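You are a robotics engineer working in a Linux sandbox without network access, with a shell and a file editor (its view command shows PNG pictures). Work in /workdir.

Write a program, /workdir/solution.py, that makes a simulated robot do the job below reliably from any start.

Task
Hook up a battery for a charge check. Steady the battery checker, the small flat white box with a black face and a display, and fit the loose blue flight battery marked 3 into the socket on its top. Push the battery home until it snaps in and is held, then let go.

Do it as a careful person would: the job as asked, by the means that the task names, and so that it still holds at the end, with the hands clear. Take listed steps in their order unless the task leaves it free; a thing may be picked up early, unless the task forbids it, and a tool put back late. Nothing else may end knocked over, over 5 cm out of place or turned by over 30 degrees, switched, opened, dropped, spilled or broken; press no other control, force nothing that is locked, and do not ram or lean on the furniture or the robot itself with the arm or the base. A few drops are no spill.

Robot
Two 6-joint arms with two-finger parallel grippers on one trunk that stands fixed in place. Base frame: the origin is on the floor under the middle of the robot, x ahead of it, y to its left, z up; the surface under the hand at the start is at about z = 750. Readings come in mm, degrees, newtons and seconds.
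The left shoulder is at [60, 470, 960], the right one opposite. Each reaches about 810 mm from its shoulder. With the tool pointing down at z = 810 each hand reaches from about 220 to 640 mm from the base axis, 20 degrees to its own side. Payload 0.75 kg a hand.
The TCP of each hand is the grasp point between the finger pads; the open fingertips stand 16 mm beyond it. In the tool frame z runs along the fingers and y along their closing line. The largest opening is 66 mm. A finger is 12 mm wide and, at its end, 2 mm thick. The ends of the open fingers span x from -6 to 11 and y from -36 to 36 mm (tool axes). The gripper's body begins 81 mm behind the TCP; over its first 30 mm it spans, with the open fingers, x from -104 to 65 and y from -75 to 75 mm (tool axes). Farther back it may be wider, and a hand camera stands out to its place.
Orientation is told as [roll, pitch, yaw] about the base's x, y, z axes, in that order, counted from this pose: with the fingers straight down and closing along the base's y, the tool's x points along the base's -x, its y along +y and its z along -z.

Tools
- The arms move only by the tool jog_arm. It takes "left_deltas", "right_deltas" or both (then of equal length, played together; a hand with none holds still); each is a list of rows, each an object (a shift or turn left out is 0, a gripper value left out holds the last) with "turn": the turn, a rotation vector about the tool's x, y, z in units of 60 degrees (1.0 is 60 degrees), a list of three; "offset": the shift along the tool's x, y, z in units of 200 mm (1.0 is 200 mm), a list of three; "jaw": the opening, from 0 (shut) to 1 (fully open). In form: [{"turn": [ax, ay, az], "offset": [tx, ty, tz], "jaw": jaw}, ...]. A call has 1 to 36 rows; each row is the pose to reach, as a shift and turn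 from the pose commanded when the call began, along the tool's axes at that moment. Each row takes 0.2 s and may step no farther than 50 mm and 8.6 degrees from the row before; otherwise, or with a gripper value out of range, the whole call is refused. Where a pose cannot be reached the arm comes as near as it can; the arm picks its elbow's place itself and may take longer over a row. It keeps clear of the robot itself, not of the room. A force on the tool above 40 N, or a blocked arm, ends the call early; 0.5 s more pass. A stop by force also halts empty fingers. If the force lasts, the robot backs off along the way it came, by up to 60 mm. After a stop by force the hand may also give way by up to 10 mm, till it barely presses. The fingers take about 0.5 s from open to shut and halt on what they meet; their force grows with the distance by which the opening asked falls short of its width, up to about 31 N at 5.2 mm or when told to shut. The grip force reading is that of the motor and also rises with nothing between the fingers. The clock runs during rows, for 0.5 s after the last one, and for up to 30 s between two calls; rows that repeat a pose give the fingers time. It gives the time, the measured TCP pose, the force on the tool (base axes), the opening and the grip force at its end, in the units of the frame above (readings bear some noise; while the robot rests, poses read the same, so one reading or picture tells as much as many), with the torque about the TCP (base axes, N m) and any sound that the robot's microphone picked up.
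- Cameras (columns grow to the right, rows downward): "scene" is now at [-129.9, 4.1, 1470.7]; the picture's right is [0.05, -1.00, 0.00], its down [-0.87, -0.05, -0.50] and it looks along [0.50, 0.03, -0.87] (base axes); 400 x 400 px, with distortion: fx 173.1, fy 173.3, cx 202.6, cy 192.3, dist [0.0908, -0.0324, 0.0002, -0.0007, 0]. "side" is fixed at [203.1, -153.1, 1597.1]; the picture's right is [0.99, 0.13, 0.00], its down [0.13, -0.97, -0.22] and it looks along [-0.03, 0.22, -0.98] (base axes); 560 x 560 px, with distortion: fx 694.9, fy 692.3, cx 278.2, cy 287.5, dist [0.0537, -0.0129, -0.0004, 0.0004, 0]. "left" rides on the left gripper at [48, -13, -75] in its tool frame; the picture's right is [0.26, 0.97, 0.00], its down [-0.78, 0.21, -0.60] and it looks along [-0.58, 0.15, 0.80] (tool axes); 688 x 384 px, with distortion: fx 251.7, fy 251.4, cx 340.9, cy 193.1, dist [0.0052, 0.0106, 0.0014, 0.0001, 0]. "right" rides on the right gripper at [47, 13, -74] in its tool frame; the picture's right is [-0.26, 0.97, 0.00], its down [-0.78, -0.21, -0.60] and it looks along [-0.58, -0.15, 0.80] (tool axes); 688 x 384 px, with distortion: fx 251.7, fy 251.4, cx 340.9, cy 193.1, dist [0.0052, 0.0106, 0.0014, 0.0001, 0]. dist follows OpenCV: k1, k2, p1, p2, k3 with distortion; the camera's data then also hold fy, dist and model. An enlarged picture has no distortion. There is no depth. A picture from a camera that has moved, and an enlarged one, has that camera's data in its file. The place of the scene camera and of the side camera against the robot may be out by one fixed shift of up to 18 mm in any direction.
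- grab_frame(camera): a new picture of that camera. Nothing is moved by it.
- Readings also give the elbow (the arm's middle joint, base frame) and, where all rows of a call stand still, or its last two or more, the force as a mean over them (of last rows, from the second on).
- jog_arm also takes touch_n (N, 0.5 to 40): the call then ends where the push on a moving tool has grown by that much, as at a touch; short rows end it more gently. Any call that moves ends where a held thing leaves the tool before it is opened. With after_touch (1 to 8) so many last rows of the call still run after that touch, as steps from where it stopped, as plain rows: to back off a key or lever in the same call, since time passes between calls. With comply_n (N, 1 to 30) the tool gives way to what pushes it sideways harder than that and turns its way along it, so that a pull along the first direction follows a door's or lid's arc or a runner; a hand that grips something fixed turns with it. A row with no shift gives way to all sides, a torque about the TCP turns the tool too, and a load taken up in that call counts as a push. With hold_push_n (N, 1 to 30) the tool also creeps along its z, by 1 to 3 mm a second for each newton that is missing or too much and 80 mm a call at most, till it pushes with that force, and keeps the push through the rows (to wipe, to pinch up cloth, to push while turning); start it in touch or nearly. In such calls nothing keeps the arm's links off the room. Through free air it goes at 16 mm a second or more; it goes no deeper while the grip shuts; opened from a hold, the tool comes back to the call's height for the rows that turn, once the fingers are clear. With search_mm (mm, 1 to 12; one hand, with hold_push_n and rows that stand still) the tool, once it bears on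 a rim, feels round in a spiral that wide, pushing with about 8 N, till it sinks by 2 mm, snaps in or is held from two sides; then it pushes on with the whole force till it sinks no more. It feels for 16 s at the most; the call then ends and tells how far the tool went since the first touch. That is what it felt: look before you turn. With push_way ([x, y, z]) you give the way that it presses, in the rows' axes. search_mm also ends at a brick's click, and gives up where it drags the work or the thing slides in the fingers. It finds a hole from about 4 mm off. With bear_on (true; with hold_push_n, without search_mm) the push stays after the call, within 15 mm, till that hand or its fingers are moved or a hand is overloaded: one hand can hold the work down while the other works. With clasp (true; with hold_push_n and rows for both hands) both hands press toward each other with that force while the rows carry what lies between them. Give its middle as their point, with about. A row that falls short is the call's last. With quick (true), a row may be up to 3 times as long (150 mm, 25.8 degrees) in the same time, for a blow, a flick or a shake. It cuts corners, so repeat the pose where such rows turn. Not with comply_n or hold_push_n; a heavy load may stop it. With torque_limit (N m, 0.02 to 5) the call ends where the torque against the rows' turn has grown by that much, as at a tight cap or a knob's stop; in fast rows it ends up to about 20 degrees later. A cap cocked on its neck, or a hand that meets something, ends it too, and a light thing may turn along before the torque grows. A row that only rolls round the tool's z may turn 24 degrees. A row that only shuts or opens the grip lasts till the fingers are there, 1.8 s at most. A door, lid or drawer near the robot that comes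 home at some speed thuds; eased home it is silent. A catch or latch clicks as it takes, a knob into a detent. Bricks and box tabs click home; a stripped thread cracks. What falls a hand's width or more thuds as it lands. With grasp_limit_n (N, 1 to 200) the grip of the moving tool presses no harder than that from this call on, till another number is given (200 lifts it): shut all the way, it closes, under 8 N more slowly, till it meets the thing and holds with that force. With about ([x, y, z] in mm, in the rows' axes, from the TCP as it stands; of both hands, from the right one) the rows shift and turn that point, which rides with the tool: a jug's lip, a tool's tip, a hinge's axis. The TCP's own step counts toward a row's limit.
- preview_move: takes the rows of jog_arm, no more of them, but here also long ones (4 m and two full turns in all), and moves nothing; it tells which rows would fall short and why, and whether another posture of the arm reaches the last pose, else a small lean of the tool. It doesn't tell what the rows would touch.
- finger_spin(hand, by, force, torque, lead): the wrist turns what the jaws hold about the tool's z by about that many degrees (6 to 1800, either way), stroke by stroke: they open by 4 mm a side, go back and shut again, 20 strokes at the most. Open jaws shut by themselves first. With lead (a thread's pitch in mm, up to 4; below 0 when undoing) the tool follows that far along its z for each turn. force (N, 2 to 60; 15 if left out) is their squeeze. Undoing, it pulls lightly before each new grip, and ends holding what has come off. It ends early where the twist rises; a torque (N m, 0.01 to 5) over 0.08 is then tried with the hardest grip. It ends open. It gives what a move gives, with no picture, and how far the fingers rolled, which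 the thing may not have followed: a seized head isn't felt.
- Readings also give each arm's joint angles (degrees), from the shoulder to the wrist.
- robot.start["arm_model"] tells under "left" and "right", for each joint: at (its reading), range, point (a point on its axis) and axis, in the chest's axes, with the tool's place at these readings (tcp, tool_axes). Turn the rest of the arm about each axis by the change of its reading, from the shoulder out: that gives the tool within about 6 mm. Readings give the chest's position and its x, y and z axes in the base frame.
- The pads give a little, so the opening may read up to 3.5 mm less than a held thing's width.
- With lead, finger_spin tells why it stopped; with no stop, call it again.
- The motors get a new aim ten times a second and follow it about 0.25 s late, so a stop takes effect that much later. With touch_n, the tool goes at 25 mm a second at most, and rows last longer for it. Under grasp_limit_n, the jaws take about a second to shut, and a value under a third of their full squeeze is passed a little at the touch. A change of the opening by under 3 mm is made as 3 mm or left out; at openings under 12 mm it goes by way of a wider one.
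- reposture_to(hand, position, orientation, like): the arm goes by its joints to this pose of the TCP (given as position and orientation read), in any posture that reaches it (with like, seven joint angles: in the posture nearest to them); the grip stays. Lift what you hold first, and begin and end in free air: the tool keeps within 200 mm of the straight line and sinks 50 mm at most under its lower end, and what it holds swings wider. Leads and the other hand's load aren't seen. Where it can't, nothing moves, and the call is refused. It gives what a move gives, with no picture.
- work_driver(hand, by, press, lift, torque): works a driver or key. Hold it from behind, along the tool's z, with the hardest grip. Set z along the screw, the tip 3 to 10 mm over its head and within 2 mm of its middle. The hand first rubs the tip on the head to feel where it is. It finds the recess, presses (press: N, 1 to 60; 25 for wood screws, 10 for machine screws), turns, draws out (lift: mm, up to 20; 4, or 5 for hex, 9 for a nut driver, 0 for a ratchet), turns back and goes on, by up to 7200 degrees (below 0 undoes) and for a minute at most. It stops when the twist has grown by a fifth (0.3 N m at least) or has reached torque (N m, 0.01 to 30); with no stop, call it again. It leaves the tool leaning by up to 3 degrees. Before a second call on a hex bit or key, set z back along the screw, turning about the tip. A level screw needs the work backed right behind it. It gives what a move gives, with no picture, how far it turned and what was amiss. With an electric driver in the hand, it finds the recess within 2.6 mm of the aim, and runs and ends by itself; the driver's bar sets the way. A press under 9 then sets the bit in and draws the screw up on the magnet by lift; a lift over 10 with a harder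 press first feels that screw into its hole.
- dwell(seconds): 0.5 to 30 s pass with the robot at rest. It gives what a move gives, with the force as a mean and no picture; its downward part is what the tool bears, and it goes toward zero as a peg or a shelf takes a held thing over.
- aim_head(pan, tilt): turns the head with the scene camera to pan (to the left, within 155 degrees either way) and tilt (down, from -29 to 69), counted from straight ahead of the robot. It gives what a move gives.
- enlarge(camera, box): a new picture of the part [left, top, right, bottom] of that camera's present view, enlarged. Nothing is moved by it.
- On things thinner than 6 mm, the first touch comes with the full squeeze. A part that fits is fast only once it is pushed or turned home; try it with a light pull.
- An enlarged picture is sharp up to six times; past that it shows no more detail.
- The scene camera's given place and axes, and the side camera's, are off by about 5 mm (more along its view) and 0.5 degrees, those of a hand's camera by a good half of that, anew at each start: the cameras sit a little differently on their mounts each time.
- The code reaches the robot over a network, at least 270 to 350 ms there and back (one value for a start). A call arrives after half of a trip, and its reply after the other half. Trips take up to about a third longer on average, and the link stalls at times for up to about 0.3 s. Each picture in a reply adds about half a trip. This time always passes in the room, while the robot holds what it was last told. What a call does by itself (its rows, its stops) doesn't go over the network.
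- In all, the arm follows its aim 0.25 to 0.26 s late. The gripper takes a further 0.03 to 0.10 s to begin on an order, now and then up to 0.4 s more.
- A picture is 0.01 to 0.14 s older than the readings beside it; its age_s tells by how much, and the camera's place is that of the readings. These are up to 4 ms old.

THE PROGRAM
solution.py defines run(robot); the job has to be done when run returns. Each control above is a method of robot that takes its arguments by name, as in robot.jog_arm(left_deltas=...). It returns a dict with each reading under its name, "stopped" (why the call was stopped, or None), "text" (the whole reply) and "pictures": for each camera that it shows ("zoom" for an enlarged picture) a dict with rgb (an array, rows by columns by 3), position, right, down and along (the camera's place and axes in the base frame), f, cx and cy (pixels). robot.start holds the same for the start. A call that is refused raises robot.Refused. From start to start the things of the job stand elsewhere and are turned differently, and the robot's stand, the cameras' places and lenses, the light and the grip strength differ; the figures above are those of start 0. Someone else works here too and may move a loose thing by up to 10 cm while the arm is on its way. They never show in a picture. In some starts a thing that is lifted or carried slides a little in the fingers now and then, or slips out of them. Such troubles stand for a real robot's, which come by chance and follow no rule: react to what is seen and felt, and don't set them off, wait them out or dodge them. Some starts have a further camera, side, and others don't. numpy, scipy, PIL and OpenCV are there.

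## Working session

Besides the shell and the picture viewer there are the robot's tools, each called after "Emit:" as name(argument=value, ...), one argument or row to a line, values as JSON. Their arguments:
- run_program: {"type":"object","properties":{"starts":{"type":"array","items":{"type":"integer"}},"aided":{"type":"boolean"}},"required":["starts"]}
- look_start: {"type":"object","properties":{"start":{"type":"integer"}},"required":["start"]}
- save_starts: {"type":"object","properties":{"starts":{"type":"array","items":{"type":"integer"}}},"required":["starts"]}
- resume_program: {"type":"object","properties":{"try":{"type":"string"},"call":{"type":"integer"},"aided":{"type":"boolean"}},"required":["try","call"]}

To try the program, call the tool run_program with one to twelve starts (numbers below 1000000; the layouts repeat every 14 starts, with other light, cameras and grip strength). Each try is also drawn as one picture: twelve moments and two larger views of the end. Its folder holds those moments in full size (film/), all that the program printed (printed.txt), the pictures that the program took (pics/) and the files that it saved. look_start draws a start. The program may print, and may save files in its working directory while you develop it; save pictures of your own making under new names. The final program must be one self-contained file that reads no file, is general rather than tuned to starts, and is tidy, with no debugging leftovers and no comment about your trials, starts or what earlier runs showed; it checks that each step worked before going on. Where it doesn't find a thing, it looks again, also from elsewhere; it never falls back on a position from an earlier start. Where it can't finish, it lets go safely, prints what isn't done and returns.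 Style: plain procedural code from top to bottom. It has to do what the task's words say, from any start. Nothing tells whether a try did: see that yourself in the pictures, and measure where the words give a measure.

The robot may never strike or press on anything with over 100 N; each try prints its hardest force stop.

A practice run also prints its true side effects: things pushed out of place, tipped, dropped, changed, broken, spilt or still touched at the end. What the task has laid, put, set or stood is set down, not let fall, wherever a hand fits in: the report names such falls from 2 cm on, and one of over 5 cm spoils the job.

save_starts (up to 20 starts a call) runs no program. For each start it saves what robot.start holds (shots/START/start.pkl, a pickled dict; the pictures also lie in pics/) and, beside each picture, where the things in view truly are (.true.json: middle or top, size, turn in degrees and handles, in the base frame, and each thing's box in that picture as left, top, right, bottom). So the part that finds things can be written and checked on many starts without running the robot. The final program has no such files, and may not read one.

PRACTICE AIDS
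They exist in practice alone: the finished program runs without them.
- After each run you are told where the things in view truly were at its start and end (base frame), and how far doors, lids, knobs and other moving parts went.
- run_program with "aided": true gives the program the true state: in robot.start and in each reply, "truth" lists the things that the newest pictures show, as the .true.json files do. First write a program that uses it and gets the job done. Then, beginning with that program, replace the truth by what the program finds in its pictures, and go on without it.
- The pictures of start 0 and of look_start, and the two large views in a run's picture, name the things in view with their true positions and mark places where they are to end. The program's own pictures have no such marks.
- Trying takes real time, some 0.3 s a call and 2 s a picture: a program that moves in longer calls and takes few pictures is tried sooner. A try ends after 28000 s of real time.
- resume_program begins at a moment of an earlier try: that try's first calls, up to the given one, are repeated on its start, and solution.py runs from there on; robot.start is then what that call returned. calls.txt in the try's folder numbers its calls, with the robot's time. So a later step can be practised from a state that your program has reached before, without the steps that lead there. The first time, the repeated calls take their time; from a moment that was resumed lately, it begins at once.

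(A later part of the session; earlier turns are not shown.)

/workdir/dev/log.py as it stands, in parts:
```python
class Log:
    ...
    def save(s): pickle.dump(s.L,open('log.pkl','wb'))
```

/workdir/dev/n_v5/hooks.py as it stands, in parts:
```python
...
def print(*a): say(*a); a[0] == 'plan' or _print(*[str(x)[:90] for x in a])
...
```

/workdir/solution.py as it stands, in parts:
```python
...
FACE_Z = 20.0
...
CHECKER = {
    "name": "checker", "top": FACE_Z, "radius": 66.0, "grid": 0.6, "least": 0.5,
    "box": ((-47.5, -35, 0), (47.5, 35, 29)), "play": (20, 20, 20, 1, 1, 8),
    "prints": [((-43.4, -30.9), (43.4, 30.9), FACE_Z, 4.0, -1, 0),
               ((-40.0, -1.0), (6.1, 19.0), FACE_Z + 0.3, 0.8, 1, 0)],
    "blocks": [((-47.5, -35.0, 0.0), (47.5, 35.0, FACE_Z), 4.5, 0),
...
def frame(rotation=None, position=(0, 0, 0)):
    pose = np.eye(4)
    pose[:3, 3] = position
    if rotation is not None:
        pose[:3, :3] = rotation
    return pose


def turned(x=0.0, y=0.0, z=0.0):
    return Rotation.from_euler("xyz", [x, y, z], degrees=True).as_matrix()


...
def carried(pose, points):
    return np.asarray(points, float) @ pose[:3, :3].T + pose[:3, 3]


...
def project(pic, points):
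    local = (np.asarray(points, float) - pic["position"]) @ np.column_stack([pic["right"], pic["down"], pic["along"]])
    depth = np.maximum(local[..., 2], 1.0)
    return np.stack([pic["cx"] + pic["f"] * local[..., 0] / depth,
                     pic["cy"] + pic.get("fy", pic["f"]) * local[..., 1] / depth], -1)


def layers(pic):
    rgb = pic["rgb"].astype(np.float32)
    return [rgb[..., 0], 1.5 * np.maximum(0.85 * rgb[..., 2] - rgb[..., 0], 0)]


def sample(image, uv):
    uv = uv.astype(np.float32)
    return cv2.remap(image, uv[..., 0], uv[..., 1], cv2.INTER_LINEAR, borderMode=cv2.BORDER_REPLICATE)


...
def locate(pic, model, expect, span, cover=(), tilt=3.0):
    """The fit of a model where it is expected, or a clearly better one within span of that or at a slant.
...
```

View /workdir/dev/m210.png

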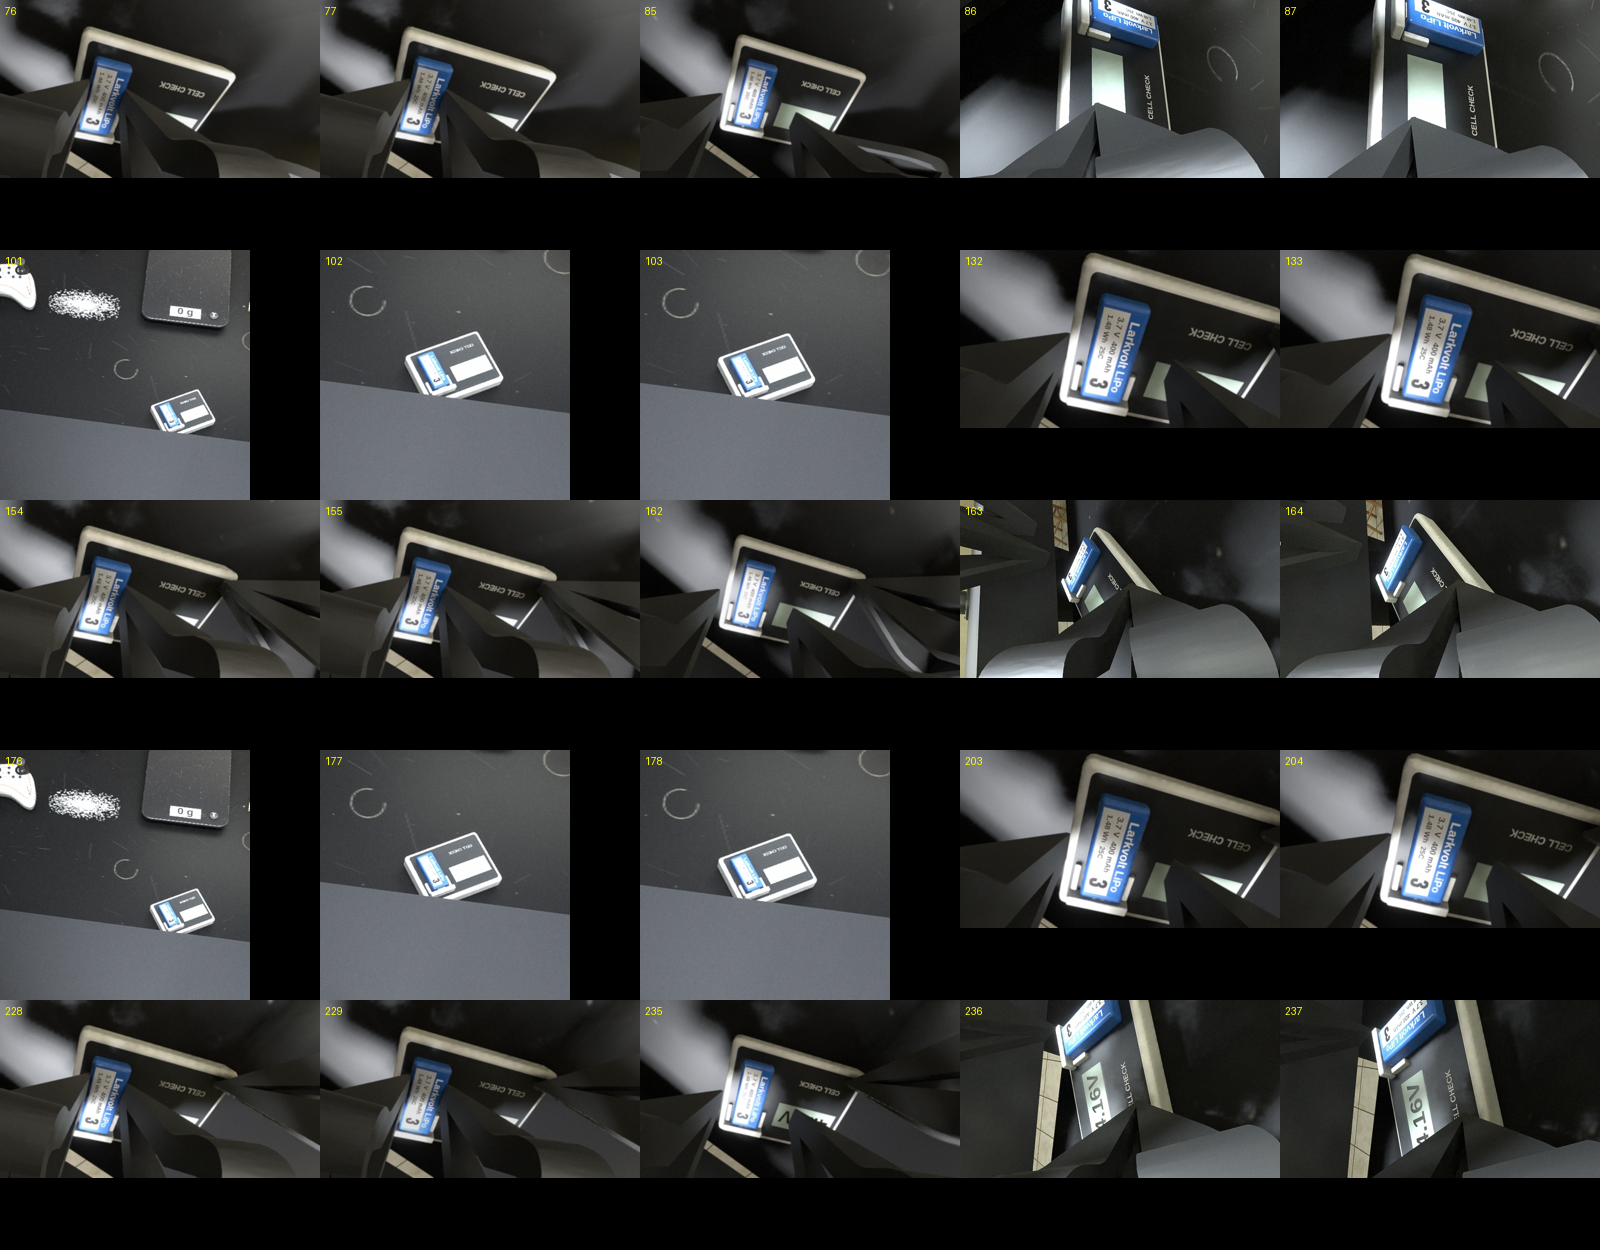

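```bash
cd /workdir; sed -n 1,60p solution.py; sed -n 296,340p solution.py; sed -n 586,652p solution.py; sed -n 705,750p solution.py; sed -n 774,846p solution.py; sed -n 1002,1026p solution.py
```

```text
"""Steadies the battery checker with one hand and fits flight battery 3 into its socket with the other.

Poses are 4 x 4 matrices in millimetres. In the checker's frame the socket lies toward +x and its end wall
toward +y; in the battery's frame the connector points along +y. The arms are soft and read their own
pose only roughly, so every fine move is steered by the camera of the hand that makes it.
"""
from contextlib import suppress
from itertools import product

import cv2
import numpy as np
from scipy.spatial.distance import cdist
from scipy.spatial.transform import Rotation

HANDS = ("left", "right")
UP = np.array([0.0, 0.0, 1.0])
DOWN = np.diag([-1.0, 1.0, -1.0])
TIP = np.array([5.0, 0.0, 16.0])
TIP_HALF_WIDTH = 6.0
TIP_CLEARANCE = 1.5
GAPE, WIDEST = 40.0, 66.0

TABLE_Z = 750.0
DECK_EDGE, DECK_TOP, CLUTTER_EDGE = 180.0, 835.0, 450.0
FACE_Z = 20.0
SOCKET_X, SEAT_Y = 28.0, -2.0
CARRY_HEIGHT, PRESS_DEPTH = 55.0, 8.0
CLEAR_FIT = 0.57

# A model is made of prints, which are flat rectangles (low, high, height, corner, brighter side, layer), and of
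# blocks, which are rounded boxes (low, high, radius, layer); layer 0 is brightness and layer 1 is blueness.
# The search for it uses the height of its top, its radius, a grid in points per mm, the least share of its edges
# that must fit, and the play (mm, degrees) that it has when seen from the head.
CHECKER = {
    "name": "checker", "top": FACE_Z, "radius": 66.0, "grid": 0.6, "least": 0.5,
    "box": ((-47.5, -35, 0), (47.5, 35, 29)), "play": (20, 20, 20, 1, 1, 8),
    "prints": [((-43.4, -30.9), (43.4, 30.9), FACE_Z, 4.0, -1, 0),
               ((-40.0, -1.0), (6.1, 19.0), FACE_Z + 0.3, 0.8, 1, 0)],
    "blocks": [((-47.5, -35.0, 0.0), (47.5, 35.0, FACE_Z), 4.5, 0),
               ((13.7, 8.0, FACE_Z - 1), (16.7, 22.0, FACE_Z + 4), 1.3, 0),
               ((39.3, 8.0, FACE_Z - 1), (42.3, 22.0, FACE_Z + 4), 1.3, 0),
               ((13.0, 23.0, FACE_Z - 1), (43.0, 28.0, FACE_Z + 9), 1.3, 0)],
}
BATTERY = {
    "name": "battery", "top": 9.0, "radius": 27.0, "grid": 1.2, "least": 0.42,
    "box": ((-10, -23, 0), (10, 23, 9)), "play": (8, 8, 2, 0.5, 0.5, 8),
    "prints": [((-2.35, -19.6), (8.15, 19.6), 9.1, 0.8, 1, 0)],
    "blocks": [((-9.7, -22.5, 0.0), (9.7, 22.5, 9.0), 1.2, 1)],
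}
OVERTURNED = dict(BATTERY, prints=[])
ON_EDGE = dict(OVERTURNED, top=19.4, box=((-5, -23, 0), (5, 23, 20)),
               blocks=[((-4.5, -22.5, 0.0), (4.5, 22.5, 19.4), 1.2, 1)])


class Setback(Exception):
    """A step did not work out, so the hands have to draw back and begin again."""


# Poses

        best = max([best] + [fit for fit in fits if fit[1] > best[1] + 0.12], key=lambda fit: fit[1])
    if model is BATTERY and 0.3 < best[1] < CLEAR_FIT:
        pose, score = refine(pic, OVERTURNED, best[0], (8, 8, 8, 3, 3, 8), cover)
        best = (pose, 0.75 * score) if 0.75 * score > best[1] else best
    return best


def blueness(pic, battery, x, z):
    """How blue a line along the battery looks: about 0 on the white label and 0.4 on the bare wrap."""
    uv = project(pic, carried(battery, [(x, y, z) for y in np.linspace(-17, 17, 18)]))
    red, _, blue = sample(pic["rgb"], uv[None])[0].astype(float).T
    return np.mean((blue - red) / (blue + red + 10))


def colour_match(pic, model, pose):
    """From 0 to 1: how clearly a battery's upper side is labelled or bare in the way that the model is."""
    band, label = (blueness(pic, pose, side * model["box"][1][0] / 2, model["top"]) for side in (-1, 1))
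    if model["prints"]:
        return np.clip((band - label) / 0.025, 0, 1) * (label < 0.2)
    return float(min(band, label) > 0.14)


def label_fits(pic, battery):
    """Whether the battery lies label up and this way round."""
    this, that = (refine(pic, BATTERY, battery @ frame(turned(z=turn)), (8, 8, 8, 3, 3, 8))[1] for turn in (0, 180))
    return this > that - 0.1 and blueness(pic, battery, 5, BATTERY["top"]) < 0.16


def display_lit(pic, checker):
    """Whether dark figures stand on the checker's pale display, as they do while a battery is connected."""
    ys, xs = np.mgrid[0:18:0.25, -39:5:0.25]
    patch = sample(layers(pic)[0], project(pic, carried(checker, np.stack([xs, ys, np.full_like(xs, FACE_Z)], -1))))
    ground = cv2.morphologyEx(patch, cv2.MORPH_CLOSE, np.ones((21, 21)))
    return np.mean(ground - patch > 0.25 * ground + 12) > 0.085


# The arms' shape and reach

JOINT_LOW = np.array([-150.0, 9.0, 16.0, -175.0, 10.0, -175.0])
JOINT_HIGH = np.array([150.0, 150.0, 160.0, 175.0, 126.0, 175.0])
JOINT_SPARE = np.array([5.0, 2.5, 13.0, 9.0, 9.0, 9.0])
JOINT_LEAD = ((-0.2, -0.6, -0.3, -0.15, -0.25, -0.25), (0.2, 1.2, 0.3, 0.15, 0.25, 0.25))
FINGER_BALLS = 16


def where(rig, hand):
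    return tool_pose(rig["reply"], hand)


def opening(rig, hand):
    return rig["reply"][hand + "_width"]


def push(rig, hand):
    return rig["reply"][hand + "_force"][2]


def other(hand):
    return HANDS[1 - HANDS.index(hand)]


def move(rig, hand, goals, jaw=None, pace=25.0, rest=1):
    """Commands a hand through the goals in straight lines, pace mm a row; jaw is the opening in mm."""
    arm, path = rig[hand], []
    for a, b in zip([arm["aim"]] + goals, goals):
        shift, turn = gap(a, b)
        count = int(max(shift / pace, turn / 7.0)) + 1
        path += [between(a, b, (k + 1) / count) for k in range(count)]
    path += [path[-1]] * rest
    for first in range(0, len(path), 24):
        steps = [inverse(arm["aim"]) @ pose for pose in path[first:first + 24]]
        rows = [{"offset": (step[:3, 3] / 200).tolist(), "turn": (rotvec(step[:3, :3]) / 60).tolist()}
                for step in steps]
        if jaw is not None:
            rows = [dict(row, jaw=jaw / WIDEST) for row in rows]
        reply = rig["reply"] = rig["robot"].jog_arm(**{hand + "_deltas": rows})
        arm["aim"], rig["heard"] = arm["aim"] @ steps[-1], reply.get("heard") or rig["heard"]
        if reply["stopped"] or "out of reach" in reply["text"]:
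            for name in HANDS if reply["stopped"] else [hand]:
                rig[name]["aim"], rig[name]["astray"] = where(rig, name), True
            raise Setback(f"the {hand} arm was held up ({reply['stopped'] or 'out of reach'})")


def set_jaw(rig, hand, jaw):
    move(rig, hand, [rig[hand]["aim"]], jaw, rest=3)


def rests(rig, hand):
    """Whether the hand stands so far above its command that something must bear it."""
    return where(rig, hand)[2, 3] - rig[hand]["aim"][2, 3] > 12


def settle(rig, hand, goal, within=1.0, tries=3):
    """Brings the measured pose onto the goal in a straight line, taking up each joint's friction first."""
    arm = rig[hand]
    if not in_reach(arm, goal, 0.0)[0]:
        raise Setback(f"the {hand} arm cannot reach its place")
    for _ in range(tries):
        shift, turn = gap(where(rig, hand), goal)
        blocked = rests(rig, hand) and where(rig, hand)[2, 3] > goal[2, 3]
        if blocked or (shift < within and turn < 1.5 * within):
            break
        now, aimed, wanted = joints_for(arm, [where(rig, hand), arm["aim"], goal])
        way = np.sign(wanted - now) * (np.abs(wanted - now) > 0.04)
        side = ((way > 0).astype(int), np.arange(6))
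        taut = aimed + 0.8 * way * np.maximum(way * (arm["lead"][side] - (aimed - now)), 0)
        aimed = taut + np.abs(way) * (wanted - now)
        move(rig, hand, list(poses_for(arm, [taut, aimed])[0]), pace=10.0, rest=4)
        reached = joints_for(arm, where(rig, hand))[0]
        slid = way * (reached - now) > 0.1
        arm["lead"][side] += 0.6 * slid * np.clip(aimed - reached - arm["lead"][side], -1, 1)

        raise Setback(f"the {hand} arm has no free way")
    move(rig, hand, led(arm, start, best_path), jaw)


def touch_down(rig, hand, contact, steps):
    """Comes down on the pose at which a touch is expected, until the hand has not followed so many small steps."""
    settle(rig, hand, raised(contact, 8), 0.0, 1)
    if gap(where(rig, hand), raised(contact, 8))[0] > 20:
        rig[hand]["astray"] = True
        raise Setback(f"the {hand} hand does not get down to its place")
    heights, pushes = [where(rig, hand)[2, 3]], [push(rig, hand)]
    while len(heights) <= steps or heights[-1 - steps] - heights[-1] > 0.8 * steps or pushes[-1] < 7:
        if heights[-1] < contact[2, 3] - 30 or len(heights) > 35:
            raise Setback(f"the {hand} hand finds nothing under it")
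        if len(heights) > 8 and heights[-9] - heights[-1] < 2 and pushes[-1] < pushes[-9] + 1:
            rig[hand]["aim"], rig[hand]["astray"] = where(rig, hand), True
            raise Setback(f"the {hand} arm goes no lower")
        move(rig, hand, [raised(rig[hand]["aim"], -2.5)])
        heights.append(where(rig, hand)[2, 3])
        pushes.append(push(rig, hand))


def relax(rig, hand, left=0.0):
    """Takes away the push that the hand's command makes, all but the left-over millimetres of it."""
    move(rig, hand, [raised(where(rig, hand), 2 - left)], pace=6.0)


def bear_down(rig, hand, start):
    """Presses a little harder, and steers back against any sideways drift from the start pose."""
    now = where(rig, hand)
    back = raised(start, now[2, 3] - start[2, 3]) @ inverse(now)
    move(rig, hand, [raised(back @ rig[hand]["aim"], -4)], pace=2.0)


def lift(rig, hand, height):
    """Draws a hand up as straight as its joints allow, with most care over the first stretch."""
    start, spare = where(rig, hand), 0.1 * JOINT_SPARE
    for part in sorted({min(height, 12), height}):
        joints = joints_for(rig[hand], raised(start, part)).clip(JOINT_LOW + spare, JOINT_HIGH - spare)
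        settle(rig, hand, poses_for(rig[hand], joints)[0][0], 3.0, 2)


def holds(rig, hand):
    return rig["grasp"] is not None and rig["grasp"][0] == hand


def lens_of(rig, camera):
    """A camera's data at its present place."""
    if camera not in HANDS:
        return rig[camera]["lens"]
    pose = where(rig, camera) @ rig[camera]["mount"]
    return dict(rig[camera]["lens"], position=pose[:3, 3], right=pose[:3, 0], down=pose[:3, 1], along=pose[:3, 2])


def close_up(rig, camera, points, margin):
    """An enlarged picture that frames these points, with the known error taken out of the camera's place."""
    lens = lens_of(rig, camera)
    size = np.array(lens["rgb"].shape[1::-1])
    uv = project(lens, points).clip(0, size)
    low, high = uv.min(0) - margin, uv.max(0) + margin
    extent = size * np.clip(((high - low) / size).max(), 1 / 6, 1)
    corner = ((low + high - extent) / 2).clip(0, size - extent)
    box = np.round(np.r_[corner, corner + extent]).astype(int).tolist()
    pic = rig["robot"].enlarge(camera=camera, box=box)["pictures"]["zoom"]
    shift = rig[camera]["depth"] * np.array(pic["along"]) if camera in HANDS else rig[camera]["rise"] * UP
    return dict(pic, position=pic["position"] + shift)


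def around(model, pose, span):
    return corners(pose, *(np.array(model["box"]) + np.outer([-1, 1], [span, span, 0])))


def fingers(tool, width):
    """Boxes that stand for the fingers where they hide things from a camera."""
    pieces = ((10, 5, 8, 17), (11, 9, -4, 8), (12, 14, -16, -4),
              (15, 19, -28, -16), (18, 25, -40, -28), (25, 30, -62, -40))
    return [(tool, (-wide, y, near), (wide, y + thick, far))
            for wide, thick, near, far in pieces for y in (width / 2, -width / 2 - thick)]


def hand_look(rig, hand, model, expect, span):
    """Where a hand's camera sees the thing, in that hand's own reckoning."""
    cover = fingers(where(rig, hand), opening(rig, hand))
    for reach in (span, span + 15):
        pic = close_up(rig, hand, around(model, expect, reach), 12)
        pose, score = locate(pic, model, expect, reach + 5, cover)
        if score > 0.55 and gap(pose, expect)[0] < span + 18:
            return pose
    raise Setback(f"the {hand} camera does not find the {model['name']} where it was")


def look_at_touch(rig, hand, model, expect, contact, propped=False):
    """Looks at a thing while the fingertips rest at a known height on it, which shows the error in the camera's
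    depth. Beside a thing that may be propped up, they can truly be lower than that."""
    seen, along = hand_look(rig, hand, model, expect, 5), lens_of(rig, hand)["along"]
    error = (carried(inverse(seen) @ where(rig, hand), TIP)[2] - carried(contact, TIP)[2]) / along[2]
    error = min(error, 0.0) if propped else error
    if abs(rig[hand]["depth"] + error) > 16:
        raise Setback(f"the {hand} hand has come to rest on something else")
    rig[hand]["depth"] += error
    return frame(None, along * error) @ seen


def socket_look(rig, hand, checker, battery, steadying, span=3, tilt=0.1):
    """The checker and the battery as the fitting hand sees them, and whether the display is lit."""
    cover = fingers(where(rig, hand), opening(rig, hand))
    for reach in (span, span + 25):
        pic = close_up(rig, hand, np.r_[around(CHECKER, checker, reach), around(BATTERY, battery, 3)], 12)
        seen, checker_score = locate(pic, CHECKER, checker, reach + 10,
                                     cover + fingers(checker @ steadying, 0) + [(battery, *BATTERY["box"])], tilt)
        expect = battery if holds(rig, hand) else seen @ inverse(checker) @ battery
        socket = [(seen, np.subtract(low, 0.5), np.add(high, 0.5)) for low, high, _, _ in CHECKER["blocks"][1:]]
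        pose, battery_score = locate(pic, BATTERY, expect, 10, cover + socket, min(3 * tilt, 3))
        if min(checker_score, battery_score) > 0.5:
            return seen, pose, display_lit(pic, seen)
    raise Setback(f"the {hand} camera has lost sight of the socket or the battery")


def far_look(rig, camera, model, centre, span):
def note_grip(rig, battery):
    """Takes note of how the battery sits in the fingers, which must still allow it to be fitted."""
    hand, grip = rig["grasp"]
    rig["held"] = inverse(where(rig, hand)) @ battery
    slide = inverse(grip_pose(grip) @ rig["held"])
    if not -12 < slide[1, 3] < 7 or slide[2, 3] < -4 or gap(slide, np.eye(4))[1] > 12:
        raise Setback("the battery has slid in the fingers")


def sits_well(rig):
    try:
        note_grip(rig, hand_look(rig, rig["grasp"][0], BATTERY, battery_in_hand(rig), 8))
    except Setback:
        return False
    return True


def let_go(rig):
    hand, grip = rig["grasp"]
    relax(rig, hand, 6)
    rig["grasp"] = None
    set_jaw(rig, hand, gape(grip))
    lift(rig, hand, 35)
```

```bash
cd /workdir; cat dev/b.sh; ls dev/n; cat dev/n/[5-9]*.py | head -120; cat runs/042_start210/pics/076_zoom.json
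```

```text
#!/bin/bash
cd /workdir; cat dev/n/[0-4]*.py dev/n/hooks.py > solution.py; python3 -m pyflakes solution.py 2>/dev/null | head; python3 -c "import ast;ast.parse(open('solution.py').read())"
0_head.py
1_see.py
2_arm.py
3_move.py
4_steps.py
drop.py
drop2.py
hooks.py
resume.py
x1.py
x2.py
x3.py
x4.py
x5.py
x6.py
x7.py
x8.py
{"position": [268.1, -49.6, 863.6], "right": [0.72, -0.6925, 0.0455], "down": [-0.5791, -0.5635, 0.5892], "along": [-0.3823, -0.4505, -0.8067], "f": 377.0, "cx": 216.4, "cy": 264.3, "age_s": 0.019}cat: 'dev/n/[5-9]*.py': No such file or directory
```

```bash
cd /workdir; cat dev/n/hooks.py | head -120; sed -n 118,148p solution.py; sed -n 280,296p solution.py; cat runs/042_start210/pics/101_zoom.json
```

```text
# ---- development hooks ----
import pickle, time, os
from PIL import Image
np.set_printoptions(precision=1, suppress=True, linewidth=220)
NOTES = []; LAST = {}
TRACE = open('trace.txt', 'w'); _print = print
def say(*a): _print(*a, file=TRACE, flush=True)
def print(*a): say(*a); a[0] == 'plan' or _print(*[str(x)[:90] for x in a])
def pp(T): return f"{T[:3,3]} {Rotation.from_matrix(T[:3,:3]).as_euler('xyz',degrees=True)}"
def extra(r):
    return [l for l in r['text'].split('\n') if not any(l.startswith(k) for k in ('time','left_','right_','chest','head')) and 'allow a turn' not in l]
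class Log:
    def __init__(s, robot):
        s.r = robot; s.start = robot.start; s.L = [('start', {}, s.strip(robot.start))]; s.Refused = robot.Refused
    def strip(s, r):
        d = {k: v for k, v in r.items() if k != 'pictures'}
        d['pictures'] = {c: {a: b for a, b in p.items() if a != 'rgb'} for c, p in r.get('pictures', {}).items()}
        return d
    def __getattr__(s, n):
        f = getattr(s.r, n)
        def g(**kw):
            r = f(**kw); s.L.append((n, kw, s.strip(r)))
            if n not in ('enlarge', 'grab_frame') and extra(r) != LAST.get('extra', []): LAST['extra'] = extra(r); extra(r) and say('   !', len(s.L)-1, extra(r))
            return r
        return g
def keep(rig, more):
    pickle.dump((len(rig['robot'].L) - 1, {h: {k: v for k, v in rig[h].items() if k != 'lens'} for h in HANDS}, more), open(f"state{len(rig['robot'].L)-1}.pkl", 'wb'))
def note(rig, text):
    pic, fits = LAST['pic'], LAST['fits']
    im = np.ascontiguousarray(pic['rgb'].copy())
    for kind, (pose, score, *_) in fits.items():
        pts = outline(CHECKER if kind == 'C' else BATTERY, carried(inverse(pose), pic['position']))[0][::2]
        for u, v in project(pic, carried(pose, pts)):
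            if abs(u) < 5000 and abs(v) < 5000: cv2.circle(im, (int(u*16), int(v*16)), 16, (255, 0, 0) if kind == 'C' else (0, 255, 0), -1, cv2.LINE_AA, 4)
    text = f"{len(NOTES)} c{len(rig['robot'].L)-1} t{rig['reply']['time']:.0f} {text} " + ' '.join(f'{k}{v[1]:.2f}' for k, v in fits.items())
    cv2.putText(im, text, (4, im.shape[0]-8), 0, .6, (255, 255, 0), 1, cv2.LINE_AA)
    Image.fromarray(im).save(f'note{len(NOTES):03d}.jpg', quality=88)
    NOTES.append((dict(pic, rgb=cv2.imencode('.png', pic['rgb'])[1]), dict(fits), text, {k: v for k, v in rig['reply'].items() if k != 'pictures'}))
    return text
def wrap(name):
    def deco(g):
        f = globals()[name]; globals()[name] = lambda *a, **k: g(f, *a, **k)
    return deco
@wrap('close_up')
def _(f, rig, *a):
    if LAST.get('fits'): report(rig)
    LAST['pic'] = f(rig, *a); LAST['fits'] = {}; LAST['cam'] = a[0]; LAST['rig'] = rig; LAST['tool'] = where(rig, a[0]) if a[0] in HANDS else None; return LAST['pic']
def report(rig):
    fits, tool = LAST['fits'], LAST['tool']
    if not fits: return
    line = note(rig, LAST['cam'])
    if len(fits) == 2:
        S = inverse(fits['C'][0] @ in_socket())
        line += f" C {fits['C'][0][:3,3]} {heading(fits['C'][0]):.1f} rel {pp(S @ fits['B'][0])} tip {carried(S @ tool, TIP)}"
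    else:
        pose = list(fits.values())[0][0]; line += ' ' + pp(pose)
        if tool is not None: line += f" tip {carried(inverse(pose) @ tool, TIP)}"
    if len(fits) == 2: line += f" F {np.array(rig['reply'][LAST['cam'] + '_force']) @ fits['C'][0][:3,:3]}" + ' LIT' * bool(LAST.pop('lit', 0))
    say(line); LAST['fits'] = {}
@wrap('locate')
def _(f, pic, model, expect, span, cover=(), tilt=3.0):
    r = f(pic, model, expect, span, cover, tilt); LAST['fits']['C' if model is CHECKER else 'B'] = (*r, expect, span, cover); return r
@wrap('far_look')
def _(f, rig, camera, model, *a):
    r = f(rig, camera, model, *a); LAST['fits']['C' if model is CHECKER else 'B'] = (*r, *a); report(rig); return r
@wrap('display_lit')
def _(f, pic, checker):
    LAST['lit'] = f(pic, checker); return LAST['lit']
for _n in ('slide_clear', 'turn_over', 'grasp', 'raise_to_carry', 'set_down', 'steady', 'bring_over', 'lay', 'push_home', 'draw_back', 'carry_on'):
    def _g(f, rig, *a, _n=_n, **k):
        say(f'-- {_n} c{len(rig["robot"].L)-1}', *[x for x in a if isinstance(x, (str, tuple))])
        keep(rig, dict(args=a, grasp=rig['grasp'], held=rig.get('held'), fit=rig['fit'], tried=list(rig['tried']), missed=[], checker=rig.get('checker')))
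        return f(rig, *a, **k)
    wrap(_n)(_g)
@wrap('touch_down')
def _(f, rig, hand, contact, steps):
    n = len(rig['robot'].L)
    try: return f(rig, hand, contact, steps)
    finally: say('touch', hand, np.array([r[hand + '_position'][2] - contact[2, 3] for _, _, r in rig['robot'].L[n:]]), 'Fz', np.array([r[hand + '_force'][2] for _, _, r in rig['robot'].L[n:]]).round().astype(int))
@wrap('look_at_touch')
def _(f, rig, hand, *a):
    r = f(rig, hand, *a); say('depth', hand, round(rig[hand]['depth'], 1)); return r
@wrap('let_go')
def _(f, rig):
    n, hand = len(rig['robot'].L), rig['grasp'][0]; p = where(rig, hand)[:3, 3]
    try: return f(rig)
    finally: say('letgo', *[r[hand + '_position'] - p for _, _, r in rig['robot'].L[n:]])
for _n in ('hand_look', 'socket_look'):
    @wrap(_n)
    def _(f, rig, *a, **k):
        try: return f(rig, *a, **k)
        finally: report(rig)
@wrap('run')
def _(f, robot):
    robot = Log(robot); t = time.process_time()
    try: f(robot)
    finally:
        pickle.dump(robot.L, open('log.pkl', 'wb')); pickle.dump(NOTES, open('notes.pkl', 'wb')); print('cpu', round(time.process_time() - t))
@wrap('travel')
def _(f, rig, hand, goal, jaw=None):
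    n = len(rig['robot'].L)
    try: return f(rig, hand, goal, jaw)
    finally:
        rows = sum(len(kw[hand + '_deltas']) for _, kw, _ in rig['robot'].L[n:])
        if rows > 30: say('long travel', hand, rows)
def camera_pose(pic):
    axes = Rotation.from_matrix(np.column_stack([pic["right"], pic["down"], pic["along"]]))
    return frame(axes.as_matrix(), pic["position"])


def project(pic, points):
    local = (np.asarray(points, float) - pic["position"]) @ np.column_stack([pic["right"], pic["down"], pic["along"]])
    depth = np.maximum(local[..., 2], 1.0)
    return np.stack([pic["cx"] + pic["f"] * local[..., 0] / depth,
                     pic["cy"] + pic.get("fy", pic["f"]) * local[..., 1] / depth], -1)


def layers(pic):
    rgb = pic["rgb"].astype(np.float32)
    return [rgb[..., 0], 1.5 * np.maximum(0.85 * rgb[..., 2] - rgb[..., 0], 0)]


def sample(image, uv):
    uv = uv.astype(np.float32)
    return cv2.remap(image, uv[..., 0], uv[..., 1], cv2.INTER_LINEAR, borderMode=cv2.BORDER_REPLICATE)


def behind(eye, points, low, high):
    """Which points a box hides from the eye."""
    way = points - eye
    way = np.where(np.abs(way) < 1e-9, 1e-9, way)
    a, b = (np.asarray(low) - eye) / way, (np.asarray(high) - eye) / way
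    enter, leave = np.minimum(a, b).max(1), np.maximum(a, b).min(1)
    return (enter < leave) & (enter < 0.995) & (leave > 0)


def locate(pic, model, expect, span, cover=(), tilt=3.0):
    """The fit of a model where it is expected, or a clearly better one within span of that or at a slant.
    Where glare washes out the battery's label, its outline has to do."""
    best = refine(pic, model, expect, (8, 8, 8, tilt, tilt, 8), cover)
    to_beat = best[1] + 0.1
    for height in (0, -12, 12):
        if to_beat > 0.85:
            break
        for guess in guesses(pic, model, expect[:3, 3] + height * UP, span, heading(expect) + np.arange(-15, 16, 5), 3):
            fit = refine(pic, model, guess, (8, 8, 8, 3, 3, 8), cover)
            if fit[1] > to_beat:
                best, to_beat = fit, fit[1]
    if model in (BATTERY, OVERTURNED) and 0.3 < best[1] < 0.8:
        top = frame(None, model["top"] * UP)
        slants = [turned(x=x) for x in (-28, -14, 14, 28)] + [turned(y=y) for y in (-15, 15)]
        fits = [refine(pic, model, best[0] @ top @ frame(slant) @ inverse(top), (8,) * 6, cover) for slant in slants]
        best = max([best] + [fit for fit in fits if fit[1] > best[1] + 0.12], key=lambda fit: fit[1])
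{"position": [-144.0, 9.6, 1460.1], "right": [0.1512, -0.9885, 0.0], "down": [-0.9213, -0.1409, -0.3624], "along": [0.3582, 0.0548, -0.932], "f": 699.8, "cx": 141.5, "cy": 353.2, "age_s": 0.03}
```

```bash
cd /workdir; cat > dev/l210.py <<'E'
import sys, json, numpy as np, cv2
sys.path.insert(0,'/workdir')
from PIL import Image
import solution as S
from solution import *
def load(n):
    d=json.load(open(f'runs/042_start210/pics/{n:03d}_zoom.json')); d={k:np.array(v) if isinstance(v,list) else v for k,v in d.items()}
    d['rgb']=np.array(Image.open(f'runs/042_start210/pics/{n:03d}_zoom.png').convert('RGB')); return d
yaw=np.degrees(np.arctan2(25,-12))+4
out=[]
for n in (73,76,77,85,154,155,228,229,235):
    pic=load(n)
    best=max((locate(pic,CHECKER,frame(turned(z=yaw+dy),(254,-108,750+dz)),25) for dy in (-5,5) for dz in (0,)),key=lambda f:f[1])
    ch=best[0]
    ys, xs = np.mgrid[0:18:0.25, -39:5:0.25]
    patch = sample(layers(pic)[0], project(pic, carried(ch, np.stack([xs, ys, np.full_like(xs, FACE_Z)], -1))))
    ground = cv2.morphologyEx(patch, cv2.MORPH_CLOSE, np.ones((21, 21)))
    m=ground - patch > 0.25 * ground + 12
    print(n, round(best[1],2), ch[:3,3].round(1), round(m.mean(),3))
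    out.append(np.hstack([patch,ground,m*255]))
Image.fromarray(np.vstack(out).astype(np.uint8)).save('dev/l210.png')
E
python3 dev/l210.py
```

```text
73 0.48 [ 250.3 -115.5  747.1] 0.0
76 0.5 [ 250.2 -115.3  747. ] 0.0
77 0.49 [ 250.3 -115.3  747. ] 0.0
85 0.75 [ 251.2 -115.1  747.4] 0.005
154 0.48 [ 252.  -113.7  747.8] 0.01
155 0.47 [ 251.9 -113.6  747.9] 0.01
228 0.48 [ 252.9 -112.7  747.6] 0.025
229 0.47 [ 252.9 -112.7  747.6] 0.023
235 0.75 [ 254.  -113.1  747. ] 0.057
```

View /workdir/dev/l210.png

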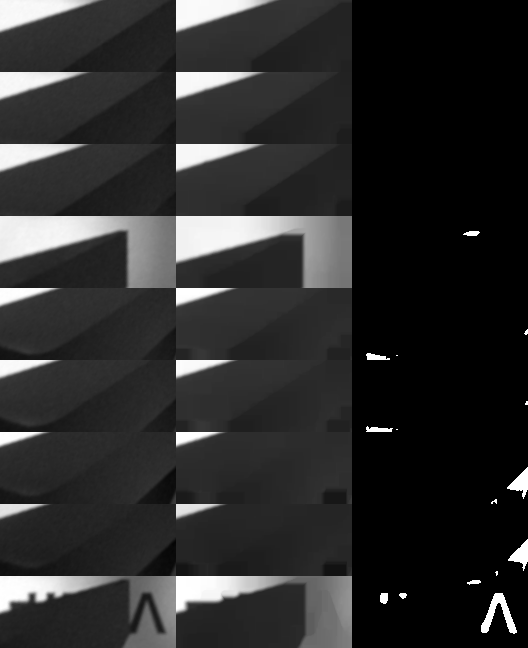

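```bash
cd /workdir; bash dev/b.sh; md5sum solution.py
```

```text
a9cf39b57684dfcea458e51c94e458b1  solution.py
```

Emit:
run_program(
  starts=[210],
)

```text
start 210: the program ran to its end; ended at 142 s after 78 calls; force stops 0; side effects: none; picture: runs/043_start210/film.png
truly, at the start (base frame, mm): battery checker middle [250.0, -112.0, 764.0], turned 119.0 degrees; number 3 flight battery middle [300.0, 100.0, 754.0], turned -90.0 degrees; white remote right steering trim button middle [496.0, 229.0, 786.0], slid to -0.0 (shut 0.0, open 1.0); white remote elevator stick middle [515.0, 230.0, 803.0], turned to 0.0 degrees (shut 0.0, open 22.0); white remote aileron gimbal middle [515.0, 230.0, 786.0], turned to 0.0 degrees (shut -22.0, open 22.0); white remote flight mode switch middle [490.0, 275.0, 787.0], slid to 4.0 (shut 0.0, open 8.0); white remote power button middle [508.0, 276.0, 786.0], slid to -0.0 (shut 0.0, open 1.0); bench scale tare button middle [474.0, -155.0, 769.0], slid to -0.0 (shut 0.0, open 2.0); remote control middle [488.0, 274.0, 768.0], turned -85.0 degrees; bench scale middle [560.0, -100.0, 759.0], turned -90.0 degrees; balsa sheet middle [540.0, -330.0, 753.0], turned -96.0 degrees; port sport plane propeller middle [711.0, 50.0, 796.0], turned to -0.0 degrees (shut 0.0, open 360.0); starboard sport plane propeller middle [717.0, 178.0, 796.0], turned to -0.0 degrees (shut 0.0, open 360.0)
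truly, at the end (base frame, mm): battery checker middle [251.0, -111.0, 764.0], turned 120.0 degrees; white remote flight mode switch middle [490.0, 275.0, 787.0], slid to 4.0 (shut 0.0, open 8.0); remote control middle [488.0, 274.0, 768.0], turned -85.0 degrees; white remote power button middle [508.0, 276.0, 786.0], slid to -0.0 (shut 0.0, open 1.0); white remote elevator stick middle [515.0, 230.0, 803.0], turned to 0.0 degrees (shut 0.0, open 22.0); white remote aileron gimbal middle [515.0, 230.0, 786.0], turned to 0.0 degrees (shut -22.0, open 22.0); bench scale tare button middle [474.0, -155.0, 769.0], slid to -0.0 (shut 0.0, open 2.0); number 3 flight battery middle [239.0, -85.0, 775.0], turned 120.0 degrees; balsa sheet middle [540.0, -330.0, 753.0], turned -96.0 degrees; bench scale middle [560.0, -100.0, 759.0], turned -90.0 degrees; plywood doubler middle [475.0, -530.0, 751.0], turned -79.0 degrees; spare wing panel middle [695.0, -330.0, 754.0], turned -90.0 degrees; sanding block middle [620.0, -500.0, 765.0], turned -10.0 degrees; foam offcut middle [474.0, -634.0, 753.0], turned -70.0 degrees; starboard sport plane propeller middle [717.0, 178.0, 796.0], turned to -0.0 degrees (shut 0.0, open 360.0); port propeller middle [613.0, 566.0, 795.0], turned to 0.0 degrees (shut 0.0, open 360.0)
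truly, parts that move: white remote right steering trim button slides from 0 (shut) to 1 (open) mm: -0 at the start, -0 to -0 on the way, -0 at the end; white remote elevator stick turns from 0 (shut) to 22 (open) degrees: 0 at the start, 0 to 0 on the way, 0 at the end; white remote aileron gimbal turns from -22 (shut) to 22 (open) degrees: 0 at the start, 0 to 0 on the way, 0 at the end; white remote flight mode switch slides from 0 (shut) to 8 (open) mm: 4 at the start, 4 to 4 on the way, 4 at the end; white remote power button slides from 0 (shut) to 1 (open) mm: -0 at the start, -0 to -0 on the way, -0 at the end; bench scale tare button slides from 0 (shut) to 2 (open) mm: -0 at the start, -0 to -0 on the way, -0 at the end; port sport plane propeller turns from 0 (shut) to 360 (open) degrees: -0 at the start, -0 to -0 on the way, -0 at the end; starboard sport plane propeller turns from 0 (shut) to 360 (open) degrees: -0 at the start, -0 to -0 on the way, -0 at the end
The battery is home and held, and the display shows its charge.
cpu 13
```

```bash
cd /workdir; cp dev/final_v5.py solution.py; tail -32 runs/043_start210/trace.txt | cut -c1-230; echo; diff <(head -62 runs/043_start210/calls.txt | awk '{print $4}') <(head -62 runs/042_start210/calls.txt| awk '{print $4}') | head; ls runs/043_start210/pics | grep png | tr '\n' ' '
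```

```text
4 c7 t17 left B0.96 [298.4  98.3 748.4] [ -0.3   0.5 -89.2] tip [-15.   -0.8  64.3]
5 c9 t20 left B1.00 [297.9  98.  747.1] [ -0.   -0.3 -89.1] tip [-0.3 -3.3 30.6]
6 c12 t25 left B1.00 [297.2  97.9 746.6] [ -0.1  -0.5 -89.1] tip [-0.  -1.7 17.2]
touch left [8.7 5.6 3.4 3.3 3.3] Fz [ 6  6  7 12 17]
7 c19 t33 left B1.00 [297.2  97.9 746.2] [ -0.2  -0.7 -89.1] tip [-0.2 -3.2  3.7]
depth left -4.6
8 c23 t39 left B1.00 [294.5  97.3 750.2] [ -0.1  -0.6 -89.1] tip [-1.1 -3.7  0.3]
9 c26 t44 left B1.00 [294.6  97.5 750.1] [  0.   -0.6 -89.1] tip [-0.6 -3.   0.5]
-- raise_to_carry c28
10 c33 t58 left B1.00 [313.8 279.8 806.4] [ -0.1  -0.2 -68. ] tip [ 1.1 -2.9  0.7]
-- steady c33 right
11 c35 t62 right C0.85 [ 254.6 -121.5  750.2] [ -0.5   1.4 116.8] tip [-16.8  11.3  85.4]
12 c37 t66 right C0.96 [ 253.2 -122.6  749. ] [ -0.1   2.  117.2] tip [-34.6  20.1  55.3]
13 c39 t69 right C0.99 [ 252.9 -122.5  748.6] [ -0.    2.  117.3] tip [-34.3  23.4  40.3]
touch right [ 7.5  5.3  3.2  0.4 -1.3 -3.1 -3.7 -3.9 -4. ] Fz [ 8  8  9  7  8 11 14 16 19]
14 c49 t81 right C0.99 [ 251.7 -121.9  747.9] [  0.1   2.1 117.6] tip [-31.6  16.6  20.7]
depth right 3.4
-- bring_over c49
15 c52 t90 left C0.88 B0.91 C [ 252.4 -114.5  749.5] 120.9 rel [ 1.6 -7.8 35.1] [ 0.8 -3.4 -0.8] tip [ 1.7 -9.7 34.9] F [31.1 -7.6  0.7]
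-- lay c52
16 c55 t95 left C0.89 B0.90 C [ 251.9 -114.   749.9] 121.1 rel [-0.7 -6.3 13.6] [-0.2 -0.1 -0.3] tip [-0.4 -8.  13.8] F [-24.2   5.3  -7.3]
17 c57 t98 left C0.89 B0.89 C [ 251.8 -114.   750. ] 121.1 rel [-0.1 -3.9  7. ] [-0.3  0.1  0.1] tip [ 0.4 -5.8  7.5] F [-6.8  0.3  4.8]
   ! 58 ['heard: snap']
18 c60 t104 left C0.88 B0.90 C [ 252.1 -113.9  749.8] 121.3 rel [-0.4 -3.   3.6] [-0.1  0.4 -0. ] tip [-0.3 -4.6  3.8] F [-26.8   5.6  -2.6]
-- push_home c60
19 c61 t104 left C0.88 B0.91 C [ 252.1 -113.9  749.8] 121.3 rel [-0.4 -3.   3.5] [-0.1  0.4  0. ] tip [-0.3 -4.6  3.8] F [-26.8   5.6  -2.6]
letgo [-0.1  0.4 -0.4] [0.6 0.9 0.2] [0.4 3.1 3.9] [ 1.1  0.3 12.8] [ 1.   1.7 34.9]
20 c67 t116 left C0.93 B0.91 C [ 252.9 -113.7  751.2] 121.1 rel [ 0.  -2.8  2. ] [-0.4  2.   0.3] tip [ 0.9 -5.6 36.6] F [-0.5  0.4 -7.2]
21 c68 t116 right C0.85 [ 253.9 -119.7  745.1] [  0.    2.1 118.2] tip [-32.1  17.8  23.5]
-- draw_back c69
The battery is home and held, and the display shows its charge.
cpu 13

19d18
< enlarge
20a20
> enlarge
25d24
< jog_arm
48a48
> jog_arm
56a57
> jog_arm
000_left.png 000_right.png 000_scene.png 000_side.png 001_zoom.png 002_zoom.png 003_zoom.png 005_zoom.png 009_zoom.png 012_zoom.png 015_zoom.png 017_zoom.png 024_zoom.png 029_zoom.png 033_zoom.png 042_zoom.png 044_zoom.png 047_zoom.png 049_zoom.png 061_zoom.png 065_zoom.png 069_zoom.png 072_zoom.png 075_zoom.png 077_zoom.png 084_zoom.png 085_zoom.png 086_zoom.png 
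```

```bash
cd /workdir; cat > solution.py <<'E'
def run(robot):
    print(robot.start["text"][:900])
E
```

```text
(no output)
```

Emit:
resume_program(
  try="042_start210",
  call=60,
)

```text
start 210: the program ran to its end; ended at 100 s after 0 calls; force stops 0; side effects: checker is still touched; pack is still touched; picture: runs/044_start210/film.png
truly, at the start (base frame, mm): battery checker middle [250.0, -112.0, 764.0], turned 119.0 degrees; number 3 flight battery middle [300.0, 100.0, 754.0], turned -90.0 degrees; white remote right steering trim button middle [496.0, 229.0, 786.0], slid to -0.0 (shut 0.0, open 1.0); white remote elevator stick middle [515.0, 230.0, 803.0], turned to 0.0 degrees (shut 0.0, open 22.0); white remote aileron gimbal middle [515.0, 230.0, 786.0], turned to 0.0 degrees (shut -22.0, open 22.0); white remote flight mode switch middle [490.0, 275.0, 787.0], slid to 4.0 (shut 0.0, open 8.0); white remote power button middle [508.0, 276.0, 786.0], slid to -0.0 (shut 0.0, open 1.0); bench scale tare button middle [474.0, -155.0, 769.0], slid to -0.0 (shut 0.0, open 2.0); remote control middle [488.0, 274.0, 768.0], turned -85.0 degrees; bench scale middle [560.0, -100.0, 759.0], turned -90.0 degrees; balsa sheet middle [540.0, -330.0, 753.0], turned -96.0 degrees; port sport plane propeller middle [711.0, 50.0, 796.0], turned to -0.0 degrees (shut 0.0, open 360.0); starboard sport plane propeller middle [717.0, 178.0, 796.0], turned to -0.0 degrees (shut 0.0, open 360.0)
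truly, at the end (base frame, mm): battery checker middle [251.0, -110.0, 764.0], turned 120.0 degrees; number 3 flight battery middle [239.0, -85.0, 775.0], turned 120.0 degrees; bench scale tare button middle [474.0, -155.0, 769.0], slid to -0.0 (shut 0.0, open 2.0); bench scale middle [560.0, -100.0, 759.0], turned -90.0 degrees; balsa sheet middle [540.0, -330.0, 753.0], turned -96.0 degrees; white remote right steering trim button middle [496.0, 229.0, 786.0], slid to -0.0 (shut 0.0, open 1.0); white remote left steering trim button middle [495.0, 243.0, 786.0], slid to -0.0 (shut 0.0, open 1.0); white remote aileron gimbal middle [515.0, 230.0, 786.0], turned to 0.0 degrees (shut -22.0, open 22.0); white remote elevator stick middle [515.0, 230.0, 803.0], turned to 0.0 degrees (shut 0.0, open 22.0); plywood doubler middle [475.0, -530.0, 751.0], turned -79.0 degrees; white remote nose-down trim button middle [516.0, 256.0, 786.0], slid to -0.0 (shut 0.0, open 1.0); white remote flight mode switch middle [490.0, 275.0, 787.0], slid to 4.0 (shut 0.0, open 8.0); remote control middle [488.0, 274.0, 768.0], turned -85.0 degrees; balsa offcut middle [689.0, -44.0, 753.0], turned -98.0 degrees; white remote power button middle [508.0, 276.0, 786.0], slid to -0.0 (shut 0.0, open 1.0)
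truly, parts that move: white remote right steering trim button slides from 0 (shut) to 1 (open) mm: -0 at the start, -0 to -0 on the way, -0 at the end; white remote elevator stick turns from 0 (shut) to 22 (open) degrees: 0 at the start, 0 to 0 on the way, 0 at the end; white remote aileron gimbal turns from -22 (shut) to 22 (open) degrees: 0 at the start, 0 to 0 on the way, 0 at the end; white remote flight mode switch slides from 0 (shut) to 8 (open) mm: 4 at the start, 4 to 4 on the way, 4 at the end; white remote power button slides from 0 (shut) to 1 (open) mm: -0 at the start, -0 to -0 on the way, -0 at the end; bench scale tare button slides from 0 (shut) to 2 (open) mm: -0 at the start, -0 to -0 on the way, -0 at the end; port sport plane propeller turns from 0 (shut) to 360 (open) degrees: -0 at the start, -0 to -0 on the way, -0 at the end; starboard sport plane propeller turns from 0 (shut) to 360 (open) degrees: -0 at the start, -0 to -0 on the way, -0 at the end
time: 100.0
left_position: [236.1, -88.0, 790.0]
left_orientation: [2.3, 1.2, -148.6]
left_force: [6.6, -14.3, 11.3]
left_mean force: [6.12, -15.46, 11.56]
left_moment: [0.61, 0.27, 0.1]
left_width: 18.8
left_grip_force: 32.2
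left_joint angles: [73.1, 58.9, 0.0, 45.5, -1.8, 73.7, -75.2]
left_elbow: [143.9, 195.0, 1063.9]
right_position: [259.1, -170.0, 776.1]
right_orientation: [42.1, 36.8, -22.4]
right_force: [-2.2, -1.6, 16.7]
right_mean force: [-1.94, -2.11, 15.83]
right_moment: [0.09, 0.05, -0.13]
right_width: 0.0
right_grip_force: 26.0
right_joint angles: [31.7, 30.8, 0.0, 136.5, 100.8, 50.1, -26.2]
right_elbow: [234.1, -361.9, 1187.2]
left joints allow a turn about the tool's z of: [100.0, -250.0]
chest position: [-0.2, 0.0, 960.1]
chest axes: [[1.0, 0.0, 0.0003], [0.0, 1.0, -0.0002], [-0.0003, 0.0002, 1.0]]
head pan, tilt: [8.7, 68.8]
heard: snap
```

```bash
cd /workdir; cp dev/final_v5.py solution.py; md5sum solution.py
```

```text
7b71ef242258ff72655e319f0ec13e67  solution.py
```

```bash
cd /workdir; cat > solution.py <<'E'
from PIL import Image
def run(robot):
    print([l for l in robot.start["text"].split("\n") if l.startswith(("time","left_pos","left_ori","left_force","left_width","heard","right_force"))])
    Image.fromarray(robot.grab_frame(camera="right")["pictures"]["right"]["rgb"]).save("r.png")
E
```

```text
(no output)
```

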